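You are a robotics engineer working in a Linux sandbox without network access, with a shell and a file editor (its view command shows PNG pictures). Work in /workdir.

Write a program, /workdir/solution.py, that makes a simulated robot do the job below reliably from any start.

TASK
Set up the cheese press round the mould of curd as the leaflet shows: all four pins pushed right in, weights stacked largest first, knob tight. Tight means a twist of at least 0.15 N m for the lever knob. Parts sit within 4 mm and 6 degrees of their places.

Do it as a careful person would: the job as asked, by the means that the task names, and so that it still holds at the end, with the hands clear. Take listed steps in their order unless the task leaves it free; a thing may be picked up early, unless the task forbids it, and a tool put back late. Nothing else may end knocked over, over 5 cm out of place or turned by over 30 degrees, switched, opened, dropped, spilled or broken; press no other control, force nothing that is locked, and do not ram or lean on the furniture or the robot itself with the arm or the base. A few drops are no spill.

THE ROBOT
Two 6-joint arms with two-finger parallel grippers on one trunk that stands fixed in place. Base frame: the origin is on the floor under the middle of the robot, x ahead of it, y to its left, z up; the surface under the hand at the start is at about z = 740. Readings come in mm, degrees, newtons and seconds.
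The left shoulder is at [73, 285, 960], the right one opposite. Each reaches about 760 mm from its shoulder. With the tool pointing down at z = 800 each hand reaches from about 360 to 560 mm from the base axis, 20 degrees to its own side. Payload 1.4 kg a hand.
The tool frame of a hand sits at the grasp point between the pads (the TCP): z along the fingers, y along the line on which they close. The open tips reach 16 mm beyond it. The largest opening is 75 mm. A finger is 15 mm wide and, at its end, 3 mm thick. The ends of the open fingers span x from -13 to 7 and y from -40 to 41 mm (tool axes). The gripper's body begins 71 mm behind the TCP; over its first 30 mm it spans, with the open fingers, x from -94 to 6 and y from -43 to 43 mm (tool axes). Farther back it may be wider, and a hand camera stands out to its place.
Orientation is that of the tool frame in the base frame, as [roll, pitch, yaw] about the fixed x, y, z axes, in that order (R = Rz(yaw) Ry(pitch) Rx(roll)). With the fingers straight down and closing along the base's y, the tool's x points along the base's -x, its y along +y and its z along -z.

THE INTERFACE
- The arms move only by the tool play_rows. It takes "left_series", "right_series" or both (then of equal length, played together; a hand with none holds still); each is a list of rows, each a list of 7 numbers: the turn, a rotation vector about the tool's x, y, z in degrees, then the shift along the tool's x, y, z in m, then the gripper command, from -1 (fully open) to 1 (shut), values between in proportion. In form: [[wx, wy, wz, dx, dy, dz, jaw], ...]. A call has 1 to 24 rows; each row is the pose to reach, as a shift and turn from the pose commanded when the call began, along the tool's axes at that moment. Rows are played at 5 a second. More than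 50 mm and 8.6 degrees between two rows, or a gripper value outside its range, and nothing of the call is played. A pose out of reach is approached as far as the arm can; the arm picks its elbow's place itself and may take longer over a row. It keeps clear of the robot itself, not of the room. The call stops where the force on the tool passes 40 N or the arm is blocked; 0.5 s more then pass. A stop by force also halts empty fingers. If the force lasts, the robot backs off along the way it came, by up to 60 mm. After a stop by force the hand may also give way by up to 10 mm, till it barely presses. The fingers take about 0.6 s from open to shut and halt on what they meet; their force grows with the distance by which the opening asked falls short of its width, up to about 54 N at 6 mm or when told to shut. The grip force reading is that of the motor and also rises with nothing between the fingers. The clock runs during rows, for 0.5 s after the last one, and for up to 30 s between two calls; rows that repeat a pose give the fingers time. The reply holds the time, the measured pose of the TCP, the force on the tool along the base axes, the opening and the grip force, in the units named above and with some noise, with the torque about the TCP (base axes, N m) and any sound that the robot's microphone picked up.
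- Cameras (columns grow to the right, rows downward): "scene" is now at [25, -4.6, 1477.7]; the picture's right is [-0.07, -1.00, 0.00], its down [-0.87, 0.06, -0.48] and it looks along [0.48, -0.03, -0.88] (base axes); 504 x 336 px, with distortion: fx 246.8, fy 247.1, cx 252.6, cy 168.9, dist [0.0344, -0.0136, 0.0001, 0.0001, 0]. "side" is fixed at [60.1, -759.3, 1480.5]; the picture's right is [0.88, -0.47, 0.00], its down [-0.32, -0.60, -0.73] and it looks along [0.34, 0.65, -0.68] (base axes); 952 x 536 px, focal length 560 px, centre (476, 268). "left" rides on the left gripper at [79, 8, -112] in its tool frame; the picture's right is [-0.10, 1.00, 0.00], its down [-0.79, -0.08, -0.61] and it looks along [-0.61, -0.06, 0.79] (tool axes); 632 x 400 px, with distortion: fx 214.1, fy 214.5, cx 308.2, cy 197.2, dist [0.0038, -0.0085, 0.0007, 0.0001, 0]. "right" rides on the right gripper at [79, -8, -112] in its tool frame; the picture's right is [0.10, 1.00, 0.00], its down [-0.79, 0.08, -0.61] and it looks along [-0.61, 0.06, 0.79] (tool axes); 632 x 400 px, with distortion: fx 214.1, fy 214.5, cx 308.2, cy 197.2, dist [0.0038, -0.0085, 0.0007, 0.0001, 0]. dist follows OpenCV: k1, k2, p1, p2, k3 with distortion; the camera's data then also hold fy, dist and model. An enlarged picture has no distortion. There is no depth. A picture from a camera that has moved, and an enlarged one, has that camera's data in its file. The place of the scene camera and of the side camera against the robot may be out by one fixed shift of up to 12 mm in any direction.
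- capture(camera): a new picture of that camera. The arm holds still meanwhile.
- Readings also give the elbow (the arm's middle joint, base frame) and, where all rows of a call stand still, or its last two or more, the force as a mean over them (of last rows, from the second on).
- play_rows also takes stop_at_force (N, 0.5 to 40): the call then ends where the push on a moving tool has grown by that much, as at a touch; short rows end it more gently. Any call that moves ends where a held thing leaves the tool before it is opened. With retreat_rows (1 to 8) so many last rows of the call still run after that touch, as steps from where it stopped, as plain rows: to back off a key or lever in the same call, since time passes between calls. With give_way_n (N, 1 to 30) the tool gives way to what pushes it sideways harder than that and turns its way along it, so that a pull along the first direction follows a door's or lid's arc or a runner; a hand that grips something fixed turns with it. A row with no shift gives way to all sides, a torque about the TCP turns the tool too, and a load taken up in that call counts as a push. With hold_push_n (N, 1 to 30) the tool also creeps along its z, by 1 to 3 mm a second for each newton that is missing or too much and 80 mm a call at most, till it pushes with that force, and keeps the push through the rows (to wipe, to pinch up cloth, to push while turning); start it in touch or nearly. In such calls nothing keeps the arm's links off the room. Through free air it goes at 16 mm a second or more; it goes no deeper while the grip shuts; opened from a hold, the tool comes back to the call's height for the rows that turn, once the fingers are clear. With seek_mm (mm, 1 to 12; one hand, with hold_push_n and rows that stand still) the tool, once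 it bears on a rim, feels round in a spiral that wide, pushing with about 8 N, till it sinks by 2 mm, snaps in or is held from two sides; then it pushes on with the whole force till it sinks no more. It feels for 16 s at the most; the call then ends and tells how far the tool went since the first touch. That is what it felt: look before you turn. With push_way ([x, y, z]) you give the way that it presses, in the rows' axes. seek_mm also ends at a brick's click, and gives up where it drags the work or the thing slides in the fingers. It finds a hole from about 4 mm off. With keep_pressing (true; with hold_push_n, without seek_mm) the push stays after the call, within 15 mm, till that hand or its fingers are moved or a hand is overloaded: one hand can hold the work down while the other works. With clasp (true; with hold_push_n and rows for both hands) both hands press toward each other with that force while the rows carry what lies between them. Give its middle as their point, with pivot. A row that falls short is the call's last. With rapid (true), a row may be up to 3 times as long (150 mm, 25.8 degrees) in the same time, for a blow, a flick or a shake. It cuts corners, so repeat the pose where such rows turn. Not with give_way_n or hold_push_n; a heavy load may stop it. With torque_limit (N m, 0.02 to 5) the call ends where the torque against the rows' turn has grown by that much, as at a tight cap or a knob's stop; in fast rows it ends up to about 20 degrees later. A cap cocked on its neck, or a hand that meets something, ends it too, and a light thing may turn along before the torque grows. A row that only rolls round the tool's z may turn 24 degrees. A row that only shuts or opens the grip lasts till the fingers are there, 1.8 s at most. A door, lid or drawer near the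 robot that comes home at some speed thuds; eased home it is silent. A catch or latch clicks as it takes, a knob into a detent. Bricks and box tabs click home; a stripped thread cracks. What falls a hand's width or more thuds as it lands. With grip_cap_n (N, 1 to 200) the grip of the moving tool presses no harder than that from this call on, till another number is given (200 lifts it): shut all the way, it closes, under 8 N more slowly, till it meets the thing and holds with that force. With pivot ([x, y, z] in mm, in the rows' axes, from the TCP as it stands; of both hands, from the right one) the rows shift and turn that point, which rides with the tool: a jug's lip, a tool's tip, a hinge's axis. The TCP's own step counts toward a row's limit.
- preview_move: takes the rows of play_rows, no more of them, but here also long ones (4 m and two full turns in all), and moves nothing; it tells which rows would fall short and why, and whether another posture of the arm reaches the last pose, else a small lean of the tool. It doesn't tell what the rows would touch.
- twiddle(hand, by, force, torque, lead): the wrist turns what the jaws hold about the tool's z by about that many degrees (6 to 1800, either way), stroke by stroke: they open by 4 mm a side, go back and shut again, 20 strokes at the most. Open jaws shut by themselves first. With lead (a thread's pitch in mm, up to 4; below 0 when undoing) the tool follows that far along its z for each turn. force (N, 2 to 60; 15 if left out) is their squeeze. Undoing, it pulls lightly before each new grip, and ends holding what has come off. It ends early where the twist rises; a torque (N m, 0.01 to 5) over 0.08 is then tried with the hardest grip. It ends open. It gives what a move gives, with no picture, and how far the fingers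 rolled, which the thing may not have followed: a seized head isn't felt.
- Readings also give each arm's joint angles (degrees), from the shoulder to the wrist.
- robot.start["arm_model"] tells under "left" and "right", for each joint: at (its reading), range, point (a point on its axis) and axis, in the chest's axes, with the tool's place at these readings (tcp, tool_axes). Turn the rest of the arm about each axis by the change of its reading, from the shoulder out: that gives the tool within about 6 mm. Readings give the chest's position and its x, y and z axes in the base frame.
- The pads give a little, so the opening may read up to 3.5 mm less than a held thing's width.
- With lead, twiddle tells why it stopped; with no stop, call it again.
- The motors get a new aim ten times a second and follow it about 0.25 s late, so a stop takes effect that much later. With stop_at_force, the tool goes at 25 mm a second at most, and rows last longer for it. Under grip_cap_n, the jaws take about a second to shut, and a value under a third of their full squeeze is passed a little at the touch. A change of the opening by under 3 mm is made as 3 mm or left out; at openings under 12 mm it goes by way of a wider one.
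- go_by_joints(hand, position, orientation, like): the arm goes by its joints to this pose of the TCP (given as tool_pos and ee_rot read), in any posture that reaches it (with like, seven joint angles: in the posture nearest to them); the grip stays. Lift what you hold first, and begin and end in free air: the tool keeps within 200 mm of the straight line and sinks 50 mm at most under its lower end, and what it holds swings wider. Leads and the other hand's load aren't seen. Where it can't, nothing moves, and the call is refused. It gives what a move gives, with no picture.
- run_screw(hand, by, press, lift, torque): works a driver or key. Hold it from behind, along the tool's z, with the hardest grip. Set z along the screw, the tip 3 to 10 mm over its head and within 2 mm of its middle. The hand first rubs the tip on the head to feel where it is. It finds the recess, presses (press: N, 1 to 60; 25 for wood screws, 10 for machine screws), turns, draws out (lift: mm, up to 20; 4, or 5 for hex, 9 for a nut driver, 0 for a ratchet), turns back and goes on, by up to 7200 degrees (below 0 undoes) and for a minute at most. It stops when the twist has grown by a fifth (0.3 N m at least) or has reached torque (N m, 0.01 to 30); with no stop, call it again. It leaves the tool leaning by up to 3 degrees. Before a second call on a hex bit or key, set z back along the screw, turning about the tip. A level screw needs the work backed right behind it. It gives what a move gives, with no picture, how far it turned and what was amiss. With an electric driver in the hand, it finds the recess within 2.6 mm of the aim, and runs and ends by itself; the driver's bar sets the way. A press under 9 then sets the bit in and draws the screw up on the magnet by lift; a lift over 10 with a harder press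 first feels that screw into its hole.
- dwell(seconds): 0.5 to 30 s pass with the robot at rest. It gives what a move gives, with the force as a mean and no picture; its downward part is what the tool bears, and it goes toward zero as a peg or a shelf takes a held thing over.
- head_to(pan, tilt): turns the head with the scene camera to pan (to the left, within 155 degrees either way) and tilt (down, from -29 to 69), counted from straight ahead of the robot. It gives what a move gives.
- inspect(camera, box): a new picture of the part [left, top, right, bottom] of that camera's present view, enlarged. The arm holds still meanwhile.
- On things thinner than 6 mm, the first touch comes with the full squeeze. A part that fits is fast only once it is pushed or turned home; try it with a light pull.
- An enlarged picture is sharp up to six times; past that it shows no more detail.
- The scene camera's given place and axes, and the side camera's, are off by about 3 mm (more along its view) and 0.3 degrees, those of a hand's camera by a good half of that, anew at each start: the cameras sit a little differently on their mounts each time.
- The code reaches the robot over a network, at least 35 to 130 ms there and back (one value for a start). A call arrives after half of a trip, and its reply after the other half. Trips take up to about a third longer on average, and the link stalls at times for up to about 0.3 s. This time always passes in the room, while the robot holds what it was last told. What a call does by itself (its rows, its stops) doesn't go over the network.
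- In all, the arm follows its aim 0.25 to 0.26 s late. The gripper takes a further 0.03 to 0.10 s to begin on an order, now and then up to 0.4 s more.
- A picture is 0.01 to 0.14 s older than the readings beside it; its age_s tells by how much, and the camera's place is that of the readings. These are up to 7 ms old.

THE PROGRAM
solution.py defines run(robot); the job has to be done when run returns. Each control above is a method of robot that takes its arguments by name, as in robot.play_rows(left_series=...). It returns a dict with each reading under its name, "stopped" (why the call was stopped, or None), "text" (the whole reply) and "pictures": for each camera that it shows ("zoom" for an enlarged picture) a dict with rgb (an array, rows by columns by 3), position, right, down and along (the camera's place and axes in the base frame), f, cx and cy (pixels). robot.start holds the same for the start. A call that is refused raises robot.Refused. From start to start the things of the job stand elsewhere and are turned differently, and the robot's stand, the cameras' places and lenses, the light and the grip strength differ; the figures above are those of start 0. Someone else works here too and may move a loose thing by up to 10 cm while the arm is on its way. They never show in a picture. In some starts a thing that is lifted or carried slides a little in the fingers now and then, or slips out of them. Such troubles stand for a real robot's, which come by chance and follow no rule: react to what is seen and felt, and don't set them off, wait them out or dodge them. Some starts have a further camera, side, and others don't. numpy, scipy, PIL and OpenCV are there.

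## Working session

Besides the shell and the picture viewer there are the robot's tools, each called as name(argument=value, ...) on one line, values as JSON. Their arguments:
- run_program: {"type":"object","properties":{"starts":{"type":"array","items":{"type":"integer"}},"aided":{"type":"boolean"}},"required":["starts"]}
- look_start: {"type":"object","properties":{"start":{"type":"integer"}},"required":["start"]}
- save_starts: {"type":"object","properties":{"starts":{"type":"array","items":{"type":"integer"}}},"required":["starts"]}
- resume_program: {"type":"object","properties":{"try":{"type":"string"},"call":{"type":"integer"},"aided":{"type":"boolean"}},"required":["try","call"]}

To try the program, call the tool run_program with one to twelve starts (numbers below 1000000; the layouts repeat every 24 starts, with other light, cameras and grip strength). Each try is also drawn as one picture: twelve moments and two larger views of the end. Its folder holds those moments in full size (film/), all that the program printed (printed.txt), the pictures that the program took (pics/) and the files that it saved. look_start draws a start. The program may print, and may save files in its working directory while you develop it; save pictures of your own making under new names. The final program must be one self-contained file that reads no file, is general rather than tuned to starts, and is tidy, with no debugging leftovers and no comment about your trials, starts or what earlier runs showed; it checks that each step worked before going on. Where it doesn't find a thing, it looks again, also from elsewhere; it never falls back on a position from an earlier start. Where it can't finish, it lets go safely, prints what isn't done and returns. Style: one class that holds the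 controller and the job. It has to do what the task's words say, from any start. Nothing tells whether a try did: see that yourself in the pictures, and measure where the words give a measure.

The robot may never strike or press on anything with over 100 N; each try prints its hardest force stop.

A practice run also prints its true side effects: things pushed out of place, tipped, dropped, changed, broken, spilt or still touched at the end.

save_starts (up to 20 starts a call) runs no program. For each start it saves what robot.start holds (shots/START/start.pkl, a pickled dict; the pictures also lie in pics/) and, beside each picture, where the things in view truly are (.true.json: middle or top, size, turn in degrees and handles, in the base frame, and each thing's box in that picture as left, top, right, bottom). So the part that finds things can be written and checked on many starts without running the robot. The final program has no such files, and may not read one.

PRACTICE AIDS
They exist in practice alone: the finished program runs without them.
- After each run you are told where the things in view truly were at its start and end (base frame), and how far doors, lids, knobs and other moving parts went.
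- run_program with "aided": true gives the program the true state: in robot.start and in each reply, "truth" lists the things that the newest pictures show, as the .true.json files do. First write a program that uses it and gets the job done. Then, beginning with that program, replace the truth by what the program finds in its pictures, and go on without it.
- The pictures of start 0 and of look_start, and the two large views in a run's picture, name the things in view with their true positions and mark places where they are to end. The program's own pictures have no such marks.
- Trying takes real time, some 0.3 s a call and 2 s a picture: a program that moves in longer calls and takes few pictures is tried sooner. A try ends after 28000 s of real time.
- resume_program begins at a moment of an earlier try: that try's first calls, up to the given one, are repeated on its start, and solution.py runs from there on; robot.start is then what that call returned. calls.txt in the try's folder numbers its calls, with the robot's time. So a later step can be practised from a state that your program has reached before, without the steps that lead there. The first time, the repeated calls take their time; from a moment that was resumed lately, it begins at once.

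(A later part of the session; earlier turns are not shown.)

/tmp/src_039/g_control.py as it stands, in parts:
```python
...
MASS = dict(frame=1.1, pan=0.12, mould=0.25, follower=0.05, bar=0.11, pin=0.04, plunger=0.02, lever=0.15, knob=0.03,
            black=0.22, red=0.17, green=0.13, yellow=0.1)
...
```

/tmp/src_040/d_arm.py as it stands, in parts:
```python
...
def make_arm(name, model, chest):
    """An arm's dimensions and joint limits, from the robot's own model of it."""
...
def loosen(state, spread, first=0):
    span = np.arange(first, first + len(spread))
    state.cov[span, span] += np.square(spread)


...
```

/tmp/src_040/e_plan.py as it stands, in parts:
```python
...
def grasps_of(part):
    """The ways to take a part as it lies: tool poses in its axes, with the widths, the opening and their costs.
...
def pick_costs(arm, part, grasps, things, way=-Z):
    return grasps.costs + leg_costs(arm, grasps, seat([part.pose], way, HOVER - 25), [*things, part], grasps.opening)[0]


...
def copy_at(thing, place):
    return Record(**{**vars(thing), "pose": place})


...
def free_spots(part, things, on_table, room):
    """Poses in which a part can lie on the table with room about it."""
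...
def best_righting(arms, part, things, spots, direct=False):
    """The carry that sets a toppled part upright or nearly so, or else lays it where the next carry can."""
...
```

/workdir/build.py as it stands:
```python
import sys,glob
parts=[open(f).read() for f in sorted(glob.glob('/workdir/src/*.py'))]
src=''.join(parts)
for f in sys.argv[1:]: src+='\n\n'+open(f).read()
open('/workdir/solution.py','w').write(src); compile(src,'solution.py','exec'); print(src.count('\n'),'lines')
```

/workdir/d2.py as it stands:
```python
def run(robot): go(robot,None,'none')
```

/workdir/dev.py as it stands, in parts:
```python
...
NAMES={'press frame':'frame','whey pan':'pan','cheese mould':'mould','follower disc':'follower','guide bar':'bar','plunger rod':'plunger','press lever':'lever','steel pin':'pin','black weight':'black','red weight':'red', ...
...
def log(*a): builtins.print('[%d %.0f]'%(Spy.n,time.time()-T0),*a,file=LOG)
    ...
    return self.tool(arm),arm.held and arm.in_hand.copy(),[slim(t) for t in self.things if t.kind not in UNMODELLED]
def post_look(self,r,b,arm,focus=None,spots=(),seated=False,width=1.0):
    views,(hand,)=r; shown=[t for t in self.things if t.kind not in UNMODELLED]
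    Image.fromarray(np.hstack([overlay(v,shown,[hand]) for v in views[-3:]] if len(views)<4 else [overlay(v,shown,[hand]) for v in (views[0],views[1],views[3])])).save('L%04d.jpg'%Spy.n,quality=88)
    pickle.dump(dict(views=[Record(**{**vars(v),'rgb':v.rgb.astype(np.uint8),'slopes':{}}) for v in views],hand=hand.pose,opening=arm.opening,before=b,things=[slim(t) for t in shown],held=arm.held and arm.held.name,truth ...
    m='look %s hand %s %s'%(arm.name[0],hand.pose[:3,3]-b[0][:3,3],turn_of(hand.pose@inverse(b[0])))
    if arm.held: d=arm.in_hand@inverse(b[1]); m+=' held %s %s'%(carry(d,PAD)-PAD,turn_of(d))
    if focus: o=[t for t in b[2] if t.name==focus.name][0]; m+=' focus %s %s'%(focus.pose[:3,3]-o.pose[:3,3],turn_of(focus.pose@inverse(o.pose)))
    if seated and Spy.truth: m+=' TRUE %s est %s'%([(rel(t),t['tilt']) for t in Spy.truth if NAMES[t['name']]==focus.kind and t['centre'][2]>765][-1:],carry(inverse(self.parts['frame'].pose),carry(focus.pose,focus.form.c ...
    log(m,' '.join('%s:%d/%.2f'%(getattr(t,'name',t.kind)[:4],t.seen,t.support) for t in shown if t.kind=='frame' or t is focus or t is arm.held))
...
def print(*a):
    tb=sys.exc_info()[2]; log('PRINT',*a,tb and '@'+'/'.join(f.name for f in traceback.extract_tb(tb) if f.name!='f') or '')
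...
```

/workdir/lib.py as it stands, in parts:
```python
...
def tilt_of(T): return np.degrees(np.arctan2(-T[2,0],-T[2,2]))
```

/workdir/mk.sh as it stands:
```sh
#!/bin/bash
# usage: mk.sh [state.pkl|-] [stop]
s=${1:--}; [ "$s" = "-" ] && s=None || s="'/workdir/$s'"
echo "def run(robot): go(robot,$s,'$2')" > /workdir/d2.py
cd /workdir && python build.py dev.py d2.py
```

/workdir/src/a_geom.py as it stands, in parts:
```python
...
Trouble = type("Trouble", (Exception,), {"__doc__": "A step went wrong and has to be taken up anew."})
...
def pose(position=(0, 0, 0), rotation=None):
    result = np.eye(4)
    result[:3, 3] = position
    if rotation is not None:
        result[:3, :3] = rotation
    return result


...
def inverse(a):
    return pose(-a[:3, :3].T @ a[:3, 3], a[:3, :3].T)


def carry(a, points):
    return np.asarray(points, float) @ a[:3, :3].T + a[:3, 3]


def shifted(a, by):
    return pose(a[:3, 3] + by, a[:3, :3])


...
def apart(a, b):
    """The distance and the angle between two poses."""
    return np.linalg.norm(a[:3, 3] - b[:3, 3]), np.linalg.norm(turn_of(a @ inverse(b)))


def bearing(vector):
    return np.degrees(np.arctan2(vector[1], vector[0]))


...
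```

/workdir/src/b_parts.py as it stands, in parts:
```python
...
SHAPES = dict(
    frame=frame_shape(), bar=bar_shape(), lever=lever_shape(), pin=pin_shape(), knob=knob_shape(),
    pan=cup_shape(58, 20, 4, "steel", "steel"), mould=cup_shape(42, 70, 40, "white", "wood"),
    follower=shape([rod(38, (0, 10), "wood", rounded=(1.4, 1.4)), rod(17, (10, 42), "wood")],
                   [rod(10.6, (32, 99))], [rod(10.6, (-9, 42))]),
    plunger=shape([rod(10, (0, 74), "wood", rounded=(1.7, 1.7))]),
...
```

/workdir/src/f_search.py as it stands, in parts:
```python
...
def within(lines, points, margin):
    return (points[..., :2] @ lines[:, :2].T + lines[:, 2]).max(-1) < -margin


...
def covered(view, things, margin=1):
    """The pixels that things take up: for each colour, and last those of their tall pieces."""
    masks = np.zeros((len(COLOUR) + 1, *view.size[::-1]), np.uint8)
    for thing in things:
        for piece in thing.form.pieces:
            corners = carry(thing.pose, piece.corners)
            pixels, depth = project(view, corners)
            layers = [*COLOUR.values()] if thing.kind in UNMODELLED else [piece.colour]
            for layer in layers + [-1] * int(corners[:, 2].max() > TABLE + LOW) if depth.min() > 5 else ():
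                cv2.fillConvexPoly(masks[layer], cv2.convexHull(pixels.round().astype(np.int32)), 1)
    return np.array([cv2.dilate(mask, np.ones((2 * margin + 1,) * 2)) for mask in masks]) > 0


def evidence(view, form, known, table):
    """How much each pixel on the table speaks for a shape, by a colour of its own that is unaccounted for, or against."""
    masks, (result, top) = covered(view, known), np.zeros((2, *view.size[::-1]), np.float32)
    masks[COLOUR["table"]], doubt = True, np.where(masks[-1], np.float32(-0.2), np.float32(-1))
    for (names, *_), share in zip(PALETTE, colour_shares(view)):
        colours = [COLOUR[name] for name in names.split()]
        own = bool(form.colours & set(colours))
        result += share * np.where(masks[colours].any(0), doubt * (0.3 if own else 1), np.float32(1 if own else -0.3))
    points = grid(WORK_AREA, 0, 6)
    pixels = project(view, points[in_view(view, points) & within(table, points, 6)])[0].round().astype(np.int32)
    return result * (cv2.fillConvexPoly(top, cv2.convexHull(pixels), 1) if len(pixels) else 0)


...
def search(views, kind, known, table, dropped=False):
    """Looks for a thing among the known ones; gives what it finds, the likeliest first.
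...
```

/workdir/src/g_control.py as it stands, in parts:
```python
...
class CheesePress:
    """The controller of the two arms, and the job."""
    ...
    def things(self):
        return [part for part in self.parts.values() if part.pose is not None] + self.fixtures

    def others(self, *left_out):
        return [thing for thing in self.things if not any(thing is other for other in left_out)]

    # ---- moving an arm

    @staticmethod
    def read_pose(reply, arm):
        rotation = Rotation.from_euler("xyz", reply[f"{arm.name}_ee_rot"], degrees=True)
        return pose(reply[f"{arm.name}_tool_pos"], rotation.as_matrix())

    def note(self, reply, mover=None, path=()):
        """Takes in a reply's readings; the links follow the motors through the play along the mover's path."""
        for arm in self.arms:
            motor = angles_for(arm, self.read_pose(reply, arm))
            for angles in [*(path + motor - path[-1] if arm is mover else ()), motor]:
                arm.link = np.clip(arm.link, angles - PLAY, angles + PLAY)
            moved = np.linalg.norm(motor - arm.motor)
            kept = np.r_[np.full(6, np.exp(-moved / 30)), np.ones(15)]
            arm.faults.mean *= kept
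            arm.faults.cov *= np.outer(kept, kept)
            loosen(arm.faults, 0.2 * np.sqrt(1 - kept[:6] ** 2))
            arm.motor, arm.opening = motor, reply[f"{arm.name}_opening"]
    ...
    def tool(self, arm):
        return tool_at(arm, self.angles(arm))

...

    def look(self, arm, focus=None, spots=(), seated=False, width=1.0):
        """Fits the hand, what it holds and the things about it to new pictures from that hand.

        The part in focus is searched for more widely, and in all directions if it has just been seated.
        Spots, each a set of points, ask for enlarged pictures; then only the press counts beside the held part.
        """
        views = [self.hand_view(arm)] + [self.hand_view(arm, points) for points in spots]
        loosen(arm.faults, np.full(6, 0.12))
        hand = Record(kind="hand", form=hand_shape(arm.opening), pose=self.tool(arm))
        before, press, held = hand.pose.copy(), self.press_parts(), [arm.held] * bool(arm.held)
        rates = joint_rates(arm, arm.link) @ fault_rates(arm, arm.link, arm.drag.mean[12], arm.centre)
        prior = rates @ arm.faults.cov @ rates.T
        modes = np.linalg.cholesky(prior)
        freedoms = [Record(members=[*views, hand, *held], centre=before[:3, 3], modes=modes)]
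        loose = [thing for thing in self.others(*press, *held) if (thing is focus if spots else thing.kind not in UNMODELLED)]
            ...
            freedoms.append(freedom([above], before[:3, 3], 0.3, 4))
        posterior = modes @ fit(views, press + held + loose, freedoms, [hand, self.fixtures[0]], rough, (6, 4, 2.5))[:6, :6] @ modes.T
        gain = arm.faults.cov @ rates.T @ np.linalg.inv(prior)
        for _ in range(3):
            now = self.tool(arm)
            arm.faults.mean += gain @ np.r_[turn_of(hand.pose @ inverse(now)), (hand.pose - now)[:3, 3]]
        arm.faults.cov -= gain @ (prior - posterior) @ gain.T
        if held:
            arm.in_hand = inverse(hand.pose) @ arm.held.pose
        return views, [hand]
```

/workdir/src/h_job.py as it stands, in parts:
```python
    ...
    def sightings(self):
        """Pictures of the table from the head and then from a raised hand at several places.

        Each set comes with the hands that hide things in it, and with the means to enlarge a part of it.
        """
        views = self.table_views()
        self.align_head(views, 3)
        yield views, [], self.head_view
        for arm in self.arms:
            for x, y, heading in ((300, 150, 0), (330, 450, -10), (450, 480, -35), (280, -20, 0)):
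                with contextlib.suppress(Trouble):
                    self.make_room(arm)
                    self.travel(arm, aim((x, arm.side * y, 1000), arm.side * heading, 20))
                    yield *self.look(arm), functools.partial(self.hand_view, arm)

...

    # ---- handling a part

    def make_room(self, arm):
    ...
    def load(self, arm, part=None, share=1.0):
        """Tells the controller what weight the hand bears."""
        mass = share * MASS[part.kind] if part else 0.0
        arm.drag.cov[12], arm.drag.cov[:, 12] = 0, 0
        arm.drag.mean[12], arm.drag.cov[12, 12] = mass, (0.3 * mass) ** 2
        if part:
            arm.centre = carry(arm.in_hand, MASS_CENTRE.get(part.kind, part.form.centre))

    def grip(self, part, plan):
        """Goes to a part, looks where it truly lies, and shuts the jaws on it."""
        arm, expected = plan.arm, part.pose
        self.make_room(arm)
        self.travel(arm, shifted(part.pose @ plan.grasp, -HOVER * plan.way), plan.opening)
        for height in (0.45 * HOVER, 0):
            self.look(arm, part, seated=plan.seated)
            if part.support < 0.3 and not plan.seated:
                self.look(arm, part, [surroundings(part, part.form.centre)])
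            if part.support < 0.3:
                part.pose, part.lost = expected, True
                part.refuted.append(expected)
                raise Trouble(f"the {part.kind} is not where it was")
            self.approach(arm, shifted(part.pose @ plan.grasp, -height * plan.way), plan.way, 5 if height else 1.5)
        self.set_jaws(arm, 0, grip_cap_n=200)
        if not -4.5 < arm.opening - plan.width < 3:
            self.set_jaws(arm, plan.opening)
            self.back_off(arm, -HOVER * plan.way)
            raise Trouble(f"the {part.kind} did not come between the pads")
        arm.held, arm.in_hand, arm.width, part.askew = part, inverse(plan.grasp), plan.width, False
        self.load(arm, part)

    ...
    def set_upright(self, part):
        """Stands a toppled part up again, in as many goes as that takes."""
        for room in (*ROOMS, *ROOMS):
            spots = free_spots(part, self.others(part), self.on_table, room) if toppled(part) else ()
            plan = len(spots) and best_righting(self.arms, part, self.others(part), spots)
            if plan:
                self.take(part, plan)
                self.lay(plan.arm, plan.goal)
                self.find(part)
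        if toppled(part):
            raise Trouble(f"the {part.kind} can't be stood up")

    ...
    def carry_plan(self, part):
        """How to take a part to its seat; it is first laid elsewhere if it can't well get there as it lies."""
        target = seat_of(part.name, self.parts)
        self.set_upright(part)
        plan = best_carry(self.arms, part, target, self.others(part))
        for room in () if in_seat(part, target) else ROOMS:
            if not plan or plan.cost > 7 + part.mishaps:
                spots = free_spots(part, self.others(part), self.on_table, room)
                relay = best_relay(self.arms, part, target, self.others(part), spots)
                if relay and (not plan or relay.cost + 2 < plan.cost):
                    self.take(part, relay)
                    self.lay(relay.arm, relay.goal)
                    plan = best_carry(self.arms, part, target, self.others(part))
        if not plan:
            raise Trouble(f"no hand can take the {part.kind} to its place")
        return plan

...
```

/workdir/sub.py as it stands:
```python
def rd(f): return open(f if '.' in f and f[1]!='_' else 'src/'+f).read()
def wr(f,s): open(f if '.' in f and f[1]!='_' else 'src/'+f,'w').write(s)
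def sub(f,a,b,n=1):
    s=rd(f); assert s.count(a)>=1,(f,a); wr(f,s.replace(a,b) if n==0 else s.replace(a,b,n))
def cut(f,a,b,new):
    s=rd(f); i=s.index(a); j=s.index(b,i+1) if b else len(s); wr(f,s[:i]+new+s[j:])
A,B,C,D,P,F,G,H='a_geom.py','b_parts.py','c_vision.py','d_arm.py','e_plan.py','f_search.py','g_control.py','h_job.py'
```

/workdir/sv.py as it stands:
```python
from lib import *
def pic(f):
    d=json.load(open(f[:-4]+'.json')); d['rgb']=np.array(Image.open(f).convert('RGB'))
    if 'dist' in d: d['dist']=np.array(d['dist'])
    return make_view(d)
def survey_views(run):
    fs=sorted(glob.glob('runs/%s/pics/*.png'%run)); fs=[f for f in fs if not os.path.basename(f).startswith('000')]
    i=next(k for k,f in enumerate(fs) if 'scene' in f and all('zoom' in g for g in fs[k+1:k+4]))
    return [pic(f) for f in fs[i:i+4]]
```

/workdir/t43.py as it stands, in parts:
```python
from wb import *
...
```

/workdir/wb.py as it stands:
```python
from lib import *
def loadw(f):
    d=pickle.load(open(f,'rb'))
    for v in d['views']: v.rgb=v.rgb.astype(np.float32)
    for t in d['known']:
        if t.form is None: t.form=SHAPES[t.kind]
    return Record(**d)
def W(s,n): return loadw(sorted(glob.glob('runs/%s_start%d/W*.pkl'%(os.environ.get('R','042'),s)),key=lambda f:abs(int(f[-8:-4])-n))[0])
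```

View /workdir/v/a.png

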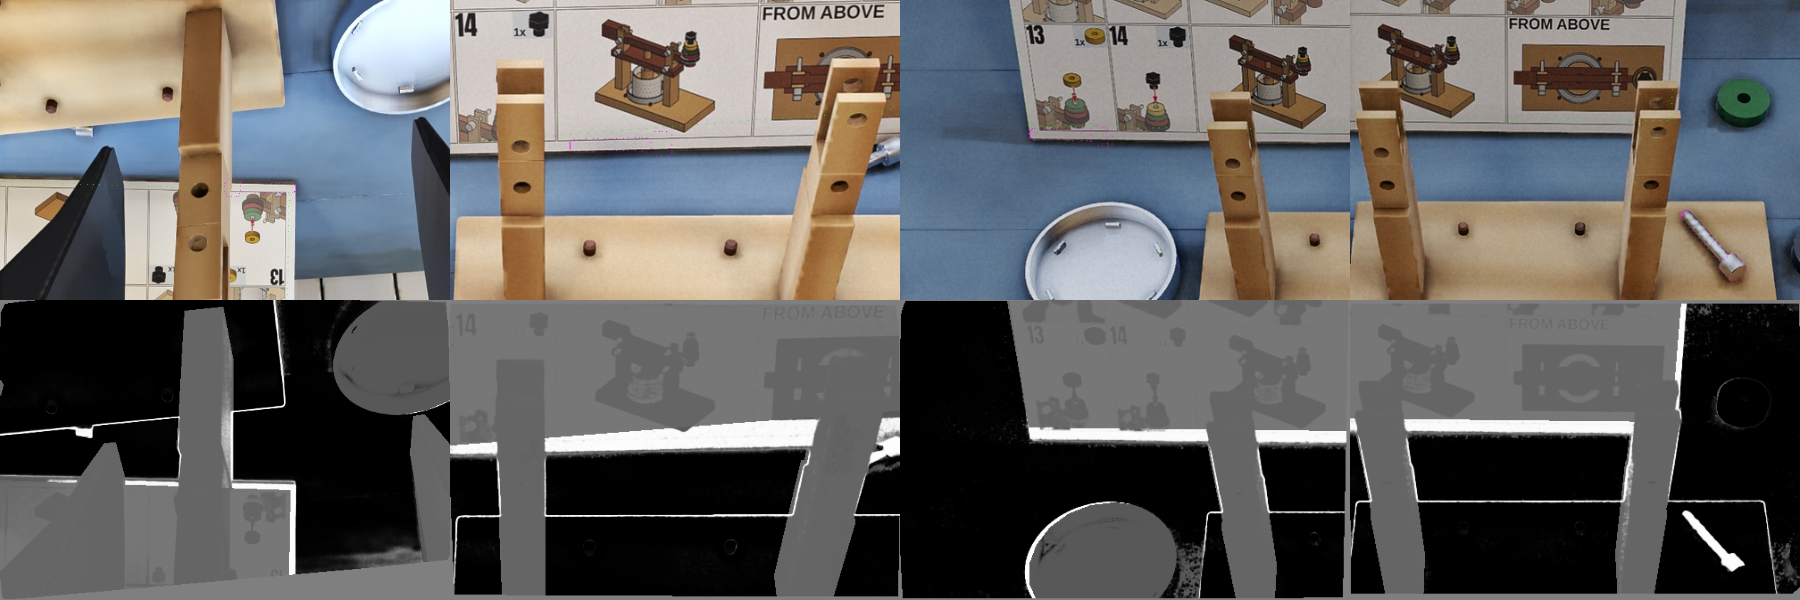

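```bash
cd /workdir && OMP_NUM_THREADS=1 python t43.py "[(5,137),(5,163),(3,65),(2,27),(4,28)]"
```

```text
5 137 [([540.0, -134.0, 776.0], 86)] [(52, 42, 529, -133, 775, 4), (49, 47, 525, -133, 778, 10), (41, 46, 533, -129, 776, 7), (39, 36, 534, -130, 775, 4), (29, 49, 687, -23, 750, 11)]
5 163 [([540.0, -134.0, 776.0], 86), ([520.0, -362.0, 746.0], 86)] [(68, 68, 538, -139, 775, 4), (61, 71, 537, -138, 775, 2), (35, 39, 530, -142, 775, 4), (29, 42, 528, -141, 776, 6), (17, 24, 662, 87, 746, 4)]
3 65 [([441.0, -405.0, 746.0], 86)] [(76, 61, 442, -407, 746, 4), (68, 63, 442, -406, 747, 6), (9, 35, 437, -407, 750, 11), (5, 32, 437, -409, 746, 4)]
2 27 [([539.0, -97.0, 785.0], 90)] [(57, 70, 529, -95, 785, 90), (54, 65, 529, -95, 785, 90), (52, 53, 553, -102, 754, 179), (49, 50, 531, -95, 784, 80), (45, 50, 560, -102, 754, 80)]
4 28 [([676.0, -206.0, 746.0], 86)] [(89, 52, 695, -46, 746, 4), (87, 51, 695, -45, 746, 4), (80, 53, 699, -158, 746, 4), (77, 50, 695, -46, 746, 4), (6, 33, 684, -10, 746, 4)]
```

View /workdir/v/a.png

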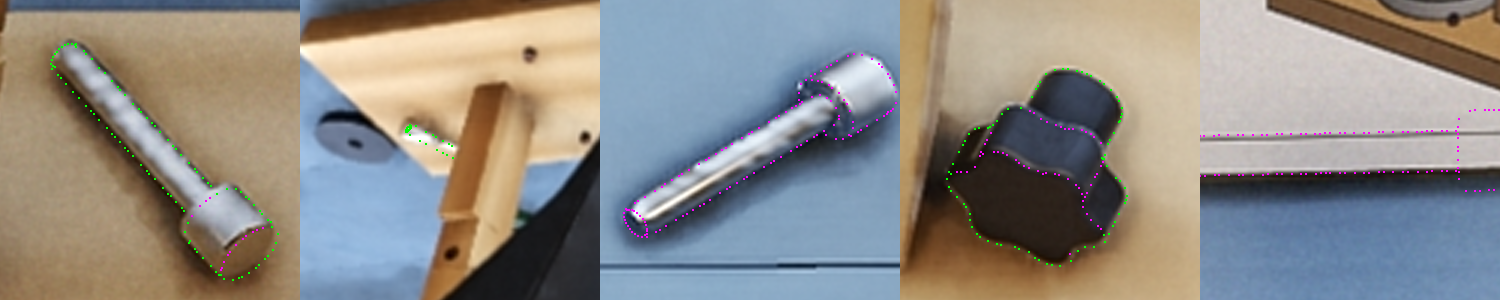

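```bash
cd /workdir && cat > t45.py <<'E'
import re,glob,numpy as np
rows=[]
for f in glob.glob('runs/039_*/log.txt')+glob.glob('runs/04[02]_*/log.txt'):
    first=set()
    for l in open(f):
        m=re.search(r'^\[(\d+) .* look (\w) hand (\[.*?\]) (\[.*?\]).* fram:(\d+)/([\d.]+)',l)
        if m:
            n,a,sh,tu,seen,sup=m.groups(); fl=lambda s:np.array(s[1:-1].split(),float)
            rows.append((f[5:17],int(n),a not in first,np.linalg.norm(fl(sh)),np.linalg.norm(fl(tu)),int(seen),float(sup),l.strip()[-60:])); first.add(a)
print(len(rows)); s=np.array([r[6] for r in rows if r[5]>80]); print(np.histogram(s,np.arange(0,1.01,.1))[0])
print('first', np.sort([round(r[4],1) for r in rows if r[2]]))
for r in rows:
    if r[5]>150 and r[6]<0.3: print(r[0],r[1],r[2],'%.1f %.1f'%r[3:5],r[7][-40:])
E
python t45.py | cut -c1-400 | head -50
```

```text
1854
[  1   2   1   2  10 115 413 534 200  39]
first [0.5 0.6 0.7 1.3 1.5 1.5 1.5 1.6 1.8 1.9 1.9 1.9 2.1 2.2 2.4 2.5 2.5 2.6
 2.6 2.6 2.6 2.7 2.7 2.8 2.9 3.  3.1 3.1 3.1 3.2 3.3 3.3 3.4 3.7 3.7 3.7
 3.9 4.1 4.2 4.3 4.3 4.3 4.5 4.5 4.6 5.  5.3 5.3 5.5 5.5 6.6 7.6 8.1 8.6]
039_start61/ 59 False 1.9 0.4 1.1 3.5 0. ] [0.  0.  0.6] fram:458/0.18
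040_start12/ 35 False 1.7 0.4 ] [0. 0. 3.] fram:344/0.08 leve:203/0.07
040_start7/l 10 True 13.2 4.6    0.  -0.2] fram:415/0.19 blac:107/0.08
042_start8/l 102 False 2.2 0.1   -0.1 -0.2] fram:655/0.23 pin0:172/0.00
```

```bash
cd /workdir && cat > t46.py <<'E'
from lib import *
import time
exec(open('src/g_control.py').read()+open('src/h_job.py').read())
st=pickle.load(open('shots/0/start.pkl','rb'))
def setup(f,side):
    d=pickle.load(open(f,'rb')); j=CheesePress.__new__(CheesePress)
    arm=make_arm(side,st['arm_model'][side],np.array(st['chest position'])); arm.link=arm.motor=d['link']; arm.opening=d['opening']; arm.held=None; arm.centre=np.zeros(3)
    j.parts={}; j.fixtures=[Record(kind='robot',form=SHAPES['robot'],pose=pose())]; j.arms=[arm]
    for t in d['before'][2]:
        t.form=SHAPES[t.kind]; t.askew=False; t.pose=t.pose.copy()
        if t.kind in MASS: j.parts[t.name]=t
        else: j.fixtures.append(t)
    v=d['views'][0]; v.rgb=v.rgb.astype(np.float32); rel=inverse(d['hand'])@v.pose
    j.hand_view=lambda arm,points=None: copy_at(v,j.tool(arm)@rel)
    return j,arm,d
if __name__=='__main__':
    j,arm,d=setup('runs/040_start7/L0010.pkl',sys.argv[1]); print(apart(j.tool(arm),d['before'][0]))
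    for k in range(3):
        t0=time.time(); b=j.tool(arm); j.look(arm,j.parts['black']); print(arm.faults.mean[6:12],apart(j.tool(arm),b),[(t.kind,t.seen,round(t.support,2)) for t in j.things if getattr(t,'seen',0)>40],time.time()-t0)
        loosen(arm.faults,np.full(6,1.5),6)
E
grep "^\[10 " runs/040_start7/log.txt | cut -c1-200; OMP_NUM_THREADS=1 python t46.py right; OMP_NUM_THREADS=1 python t46.py left | head -1
```

```text
[10 78] look r hand [-7.9 -6.1 -8.7] [-2.   0.4  4.1] focus [1.  4.9 0. ] [ 0.   0.  -0.2] fram:415/0.19 blac:107/0.08
(np.float64(0.21102967655010973), np.float64(0.00021878668661161354))
[ 0.53 -0.03  1.22 -0.75  0.61 -3.75] (np.float64(14.815557596257616), np.float64(4.624468510997426)) [('frame', 424, np.float64(0.19)), ('bar', 352, np.float64(0.16)), ('mould', 147, np.float64(0.01)), ('follower', 57, np.float64(0.08)), ('black', 106, np.float64(0.08)), ('red', 79, np.float64(0.0)), ('green', 54, np.float64(0.0)), ('yellow', 87, np.float64(0.08)), ('plunger', 60, np.float64(0.09)), ('knob', 73, np.float64(0.05)), ('pin', 54, np.float64(0.35)), ('pin', 70, np.float64(0.1)), ('rack', 55, np.float64(0.17))] 0.36798834800720215
[ 1.03  3.94 -6.94  4.73 -1.55 -7.37] (np.float64(17.448654734273795), np.float64(4.942473756527699)) [('frame', 397, np.float64(0.74)), ('bar', 373, np.float64(0.81)), ('follower', 66, np.float64(0.72)), ('black', 118, np.float64(0.72)), ('red', 86, np.float64(0.98)), ('green', 49, np.float64(0.85)), ('yellow', 104, np.float64(0.97)), ('plunger', 63, np.float64(0.68)), ('knob', 67, np.float64(0.86)), ('pin', 48, np.float64(0.35))] 0.29808497428894043
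[ 1.06  4.04 -7.22  5.01 -1.54 -7.29] (np.float64(0.4517624619261496), np.float64(0.11486726505668325)) [('frame', 396, np.float64(0.75)), ('bar', 374, np.float64(0.81)), ('follower', 68, np.float64(0.71)), ('black', 118, np.float64(0.7)), ('red', 85, np.float64(0.98)), ('green', 49, np.float64(0.85)), ('yellow', 103, np.float64(0.96)), ('plunger', 64, np.float64(0.71)), ('knob', 67, np.float64(0.86)), ('pin', 48, np.float64(0.47))] 0.291184663772583
(np.float64(599.8002472923818), np.float64(2.471334851181627e-05))
```

```bash
cd /workdir && python - <<'E'
from sub import *
sub(G,"def look(self, arm, focus=None, spots=(), seated=False, width=1.0):","def look(self, arm, focus=None, spots=(), seated=False, width=1.0, tries=3):")
sub(G,"""then only the press counts beside the held part.
""","""then only the press counts beside the held part.
        Where the pictures don't bear the result out, the hand's place is doubted more and the look is repeated.
""")
sub(G,"""            arm.in_hand = inverse(hand.pose) @ arm.held.pose
        return views, [hand]
""","""            arm.in_hand = inverse(hand.pose) @ arm.held.pose
        seen, support = np.reshape([(thing.seen, thing.support) for thing in press + loose if thing is not focus], (-1, 2)).T
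        if tries > 1 and seen.sum() > 150 and seen @ support < 0.33 * seen.sum():
            loosen(arm.faults, np.full(6, 1.5), 6)
            return self.look(arm, focus, spots, seated, width, tries - 1)
        return views, [hand]
""")
sub('dev.py',"seated=False,width=1.0):\n    views,(hand,)=r;","seated=False,width=1.0,tries=3):\n    if tries<3: log('PRINT RELOOK',tries)\n    views,(hand,)=r;")
sub(F,"""            corners = carry(thing.pose, piece.corners)
""","""            corners = carry(thing.pose, piece.corners)
            if thing.kind == "leaflet":
                corners = np.vstack([corners + (x, y, 0) for x in (-22, 22) for y in (-22, 22)])
""")
E
export OMP_NUM_THREADS=1; cat > t47.py <<'E'
from wb import *
for s,n in eval(sys.argv[1]):
    w=W(s,n); form=SHAPES[w.kind]; table=w.floors[0].lines; vs=w.views[:4]
    r=search(vs,w.kind,w.known,table,True)
    T=[(t['centre'],t['tilt']) for t in w.truth if NAMES[t['name']]==w.kind and (w.kind!='pin' or not any(k.kind=='pin' and np.linalg.norm(k.pose[:3,3]-t['centre'])<20 for k in w.known))]
    print(s,n,T,[(int(100*x.score),*carry(x.pose,form.centre).astype(int).tolist()) for x in r[:5]])
E
python t47.py "[(0,189),(0,194),(0,196),(4,26),(4,28),(5,134),(5,136),(5,157)]"; python t39.py 1 8
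```

```text
0 189 [([560.0, -54.0, 746.0], 86)] [(51, 763, 516, 746), (49, 541, -53, 775), (43, 535, -53, 775), (41, 568, -55, 746), (36, 560, -55, 746)]
0 194 [([560.0, -54.0, 746.0], 86)] [(32, 533, 98, 746), (23, 601, 87, 746), (21, 600, 86, 746), (17, 533, 97, 775), (14, 565, 93, 746)]
0 196 [([560.0, -54.0, 746.0], 86)] [(46, 626, 87, 746), (27, 626, 87, 747), (26, 599, 86, 746), (23, 544, 96, 746), (10, 600, 89, 746)]
4 26 [([676.0, -206.0, 746.0], 86)] [(27, 684, -210, 746), (26, 692, -252, 746), (24, 687, -208, 747), (22, 682, -208, 746), (21, 682, -209, 748)]
4 28 [([676.0, -206.0, 746.0], 86)] [(47, 672, -212, 746), (45, 718, -197, 746), (44, 701, -239, 749), (43, 707, -240, 746), (36, 671, -212, 746)]
5 134 [([540.0, -134.0, 776.0], 86)] [(65, 534, -131, 775), (53, 533, -130, 776), (53, 526, -137, 775), (51, 601, -719, 746), (37, 522, -135, 780)]
5 136 [([540.0, -134.0, 776.0], 86)] [(7, 523, 273, 746), (3, 531, 274, 755), (-7, 523, 273, 746), (-15, 529, 273, 750)]
5 157 [([540.0, -134.0, 776.0], 86), ([520.0, -362.0, 746.0], 86)] [(76, 510, -361, 746), (67, 510, -361, 746), (63, 534, -131, 775), (53, 534, -130, 776), (47, 526, -137, 775)]
26: fr121/97 le 45/28(707,-119,2) le126/87 ba131/79 fu109/25 pa111/ 0 mo127/27 fo134/ 0 bl109/ 0 re146/ 0 gr141/ 0 ye130/ 0 pl130/ 0 kn121/ 0 st [] 10s
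50: fr108/87 le 32/19(713,-120,3) le110/80 ba125/78 fu103/63 pa107/ 0 mo119/32 fo131/ 0 bl122/ 0 re147/ 0 gr142/ 0 ye136/ 0 pl131/ 0 kn118/ 0 st [] 10s
71: fr121/85 le 32/16(659,269,1) le115/74 ba114/75 fu114/52 pa 89/ 0 mo120/38 fo134/30 bl130/ 0 re133/ 0 gr130/ 0 ye131/ 0 pl135/ 0 kn121/ 0 st [] 10s
7: fr106/82 le 34/22(655,192,-11) le102/73 ba115/82 fu104/47 pa 78/24 mo115/52 fo132/34 bl117/ 0 re146/ 0 gr139/ 0 ye125/ 0 pl128/ 0 kn120/41 st [] 10s
105: fr118/91 le 41/34(645,-61,10) le117/78 ba130/77 fu114/67 pa109/ 0 mo129/17 fo135/ 0 bl122/ 0 re147/ 0 gr143/ 0 ye135/ 0 pl135/ 0 kn118/ 0 st [] 11s
```

```bash
cd /workdir && python - <<'E'
from sub import *
sub(F,"""            if thing.kind == "leaflet":
                corners = np.vstack([corners + (x, y, 0) for x in (-22, 22) for y in (-22, 22)])
""","")
sub(F,"""    masks, (result, top) = covered(view, known), np""","""    margins = [copy_at(thing, shifted(thing.pose, (x, y, 0)))
               for thing in known if thing.kind == "leaflet" for x in (-22, 22) for y in (-22, 22)]
    masks, (result, top) = covered(view, known + margins), np""")
sub(H,"((300, 150, 0), (330, 450, -10), (450, 480, -35), (280, -20, 0))","((300, 150, 0), (590, 380, -50), (330, 480, -10), (280, -20, 0))")
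sub(H,"""                part.pose, part.lost = expected, True
                part.refuted.append(expected)
                raise Trouble(f"the {part.kind} is not where it was")
""","""                part.pose = expected
                self.doubt(part, f"the {part.kind} is not where it was")
""")
sub(H,"""            raise Trouble(f"the {part.kind} can't be stood up")""","""            self.doubt(part, f"the {part.kind} can't be stood up")""")
sub(H,"""            raise Trouble(f"no hand can take the {part.kind} to its place")""","""            self.doubt(part, f"no hand can take the {part.kind} to its place")""")
sub(H,"""    # ---- handling a part
""","""    @staticmethod
    def doubt(part, words):
        \"\"\"Gives a step up and has its part searched for anew, with less trust in the place where it seemed to be.\"\"\"
        part.lost = True
        part.refuted.append(part.pose)
        raise Trouble(words)

    # ---- handling a part
""")
E
cat > t48.py <<'E'
from wb import *
import time
st=pickle.load(open('shots/0/start.pkl','rb')); arms=[make_arm(h,st['arm_model'][h],np.array(st['chest position'])) for h in('left','right')]
def case(s,n):
    w=W(s,n); table=w.floors[0].lines; r=search(w.views[:4],w.kind,w.known,table,True)[0]; r.mishaps=0
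    return r,[t for t in w.known if t.kind!='hand'],lambda p:within(table,p,25)&(p[...,0]>200)
if __name__=='__main__':
  for s,n in eval(sys.argv[1]):
    part,things,on=case(s,n); g=grasps_of(part); ways=(part.pose@g.tools)[:,:3,2]
    print(s,n,part.kind,part.pose[:3,3],part.pose[:3,2],[(t.kind,t.pose[:2,3].round().tolist()) for t in things if t.kind in('frame','leaflet')])
    for arm in arms:
        c=pick_costs(arm,part,g,things,ways); c0=pick_costs(arm,part,g,[],ways); T=part.pose@g.tools
        print('  ',arm.name,(c<99).sum(),(c0<99).sum(),[(int(bearing(-t[:,0])),int(tilt_of(t))) for t in T[c<99]][:12])
    t0=time.time(); p=best_righting(arms,part,things,free_spots(part,things,on,32)); print('  plan',p and (p.cost,p.goal[:3,3],p.goal[:3,2]),time.time()-t0)
E
OMP_NUM_THREADS=1 python t48.py "[(2,27),(3,225),(5,190),(8,29)]"
```

```text
2 27 knob [ 542.99 -101.5   785.48] [-0.91  0.42 -0.01] [('frame', [547.0, -6.0]), ('leaflet', [707.0, -119.0])]
   left 0 6 []
   right 0 10 []
  plan None 0.451784610748291
3 225 knob [ 625.06 -245.4   755.85] [-0.74  0.68 -0.02] [('frame', [548.0, -60.0]), ('leaflet', [707.0, -64.0])]
   left 0 0 []
   right 0 7 []
  plan None 0.3543243408203125
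5 190 knob [ 531.65 -104.57  800.5 ] [ 0. -0. -1.] [('frame', [500.0, -18.0]), ('leaflet', [685.0, 94.0])]
   left 0 5 []
   right 0 23 []
  plan None 0.48320579528808594
8 29 lever [523.09 650.83 756.  ] [0.53 0.85 0.  ] [('frame', [512.0, 173.0]), ('leaflet', [684.0, 118.0])]
   left 0 0 []
   right 0 0 []
  plan None 0.5401561260223389
```

```bash
cd /workdir && ./mk.sh - none
```

```text
2234 lines
```

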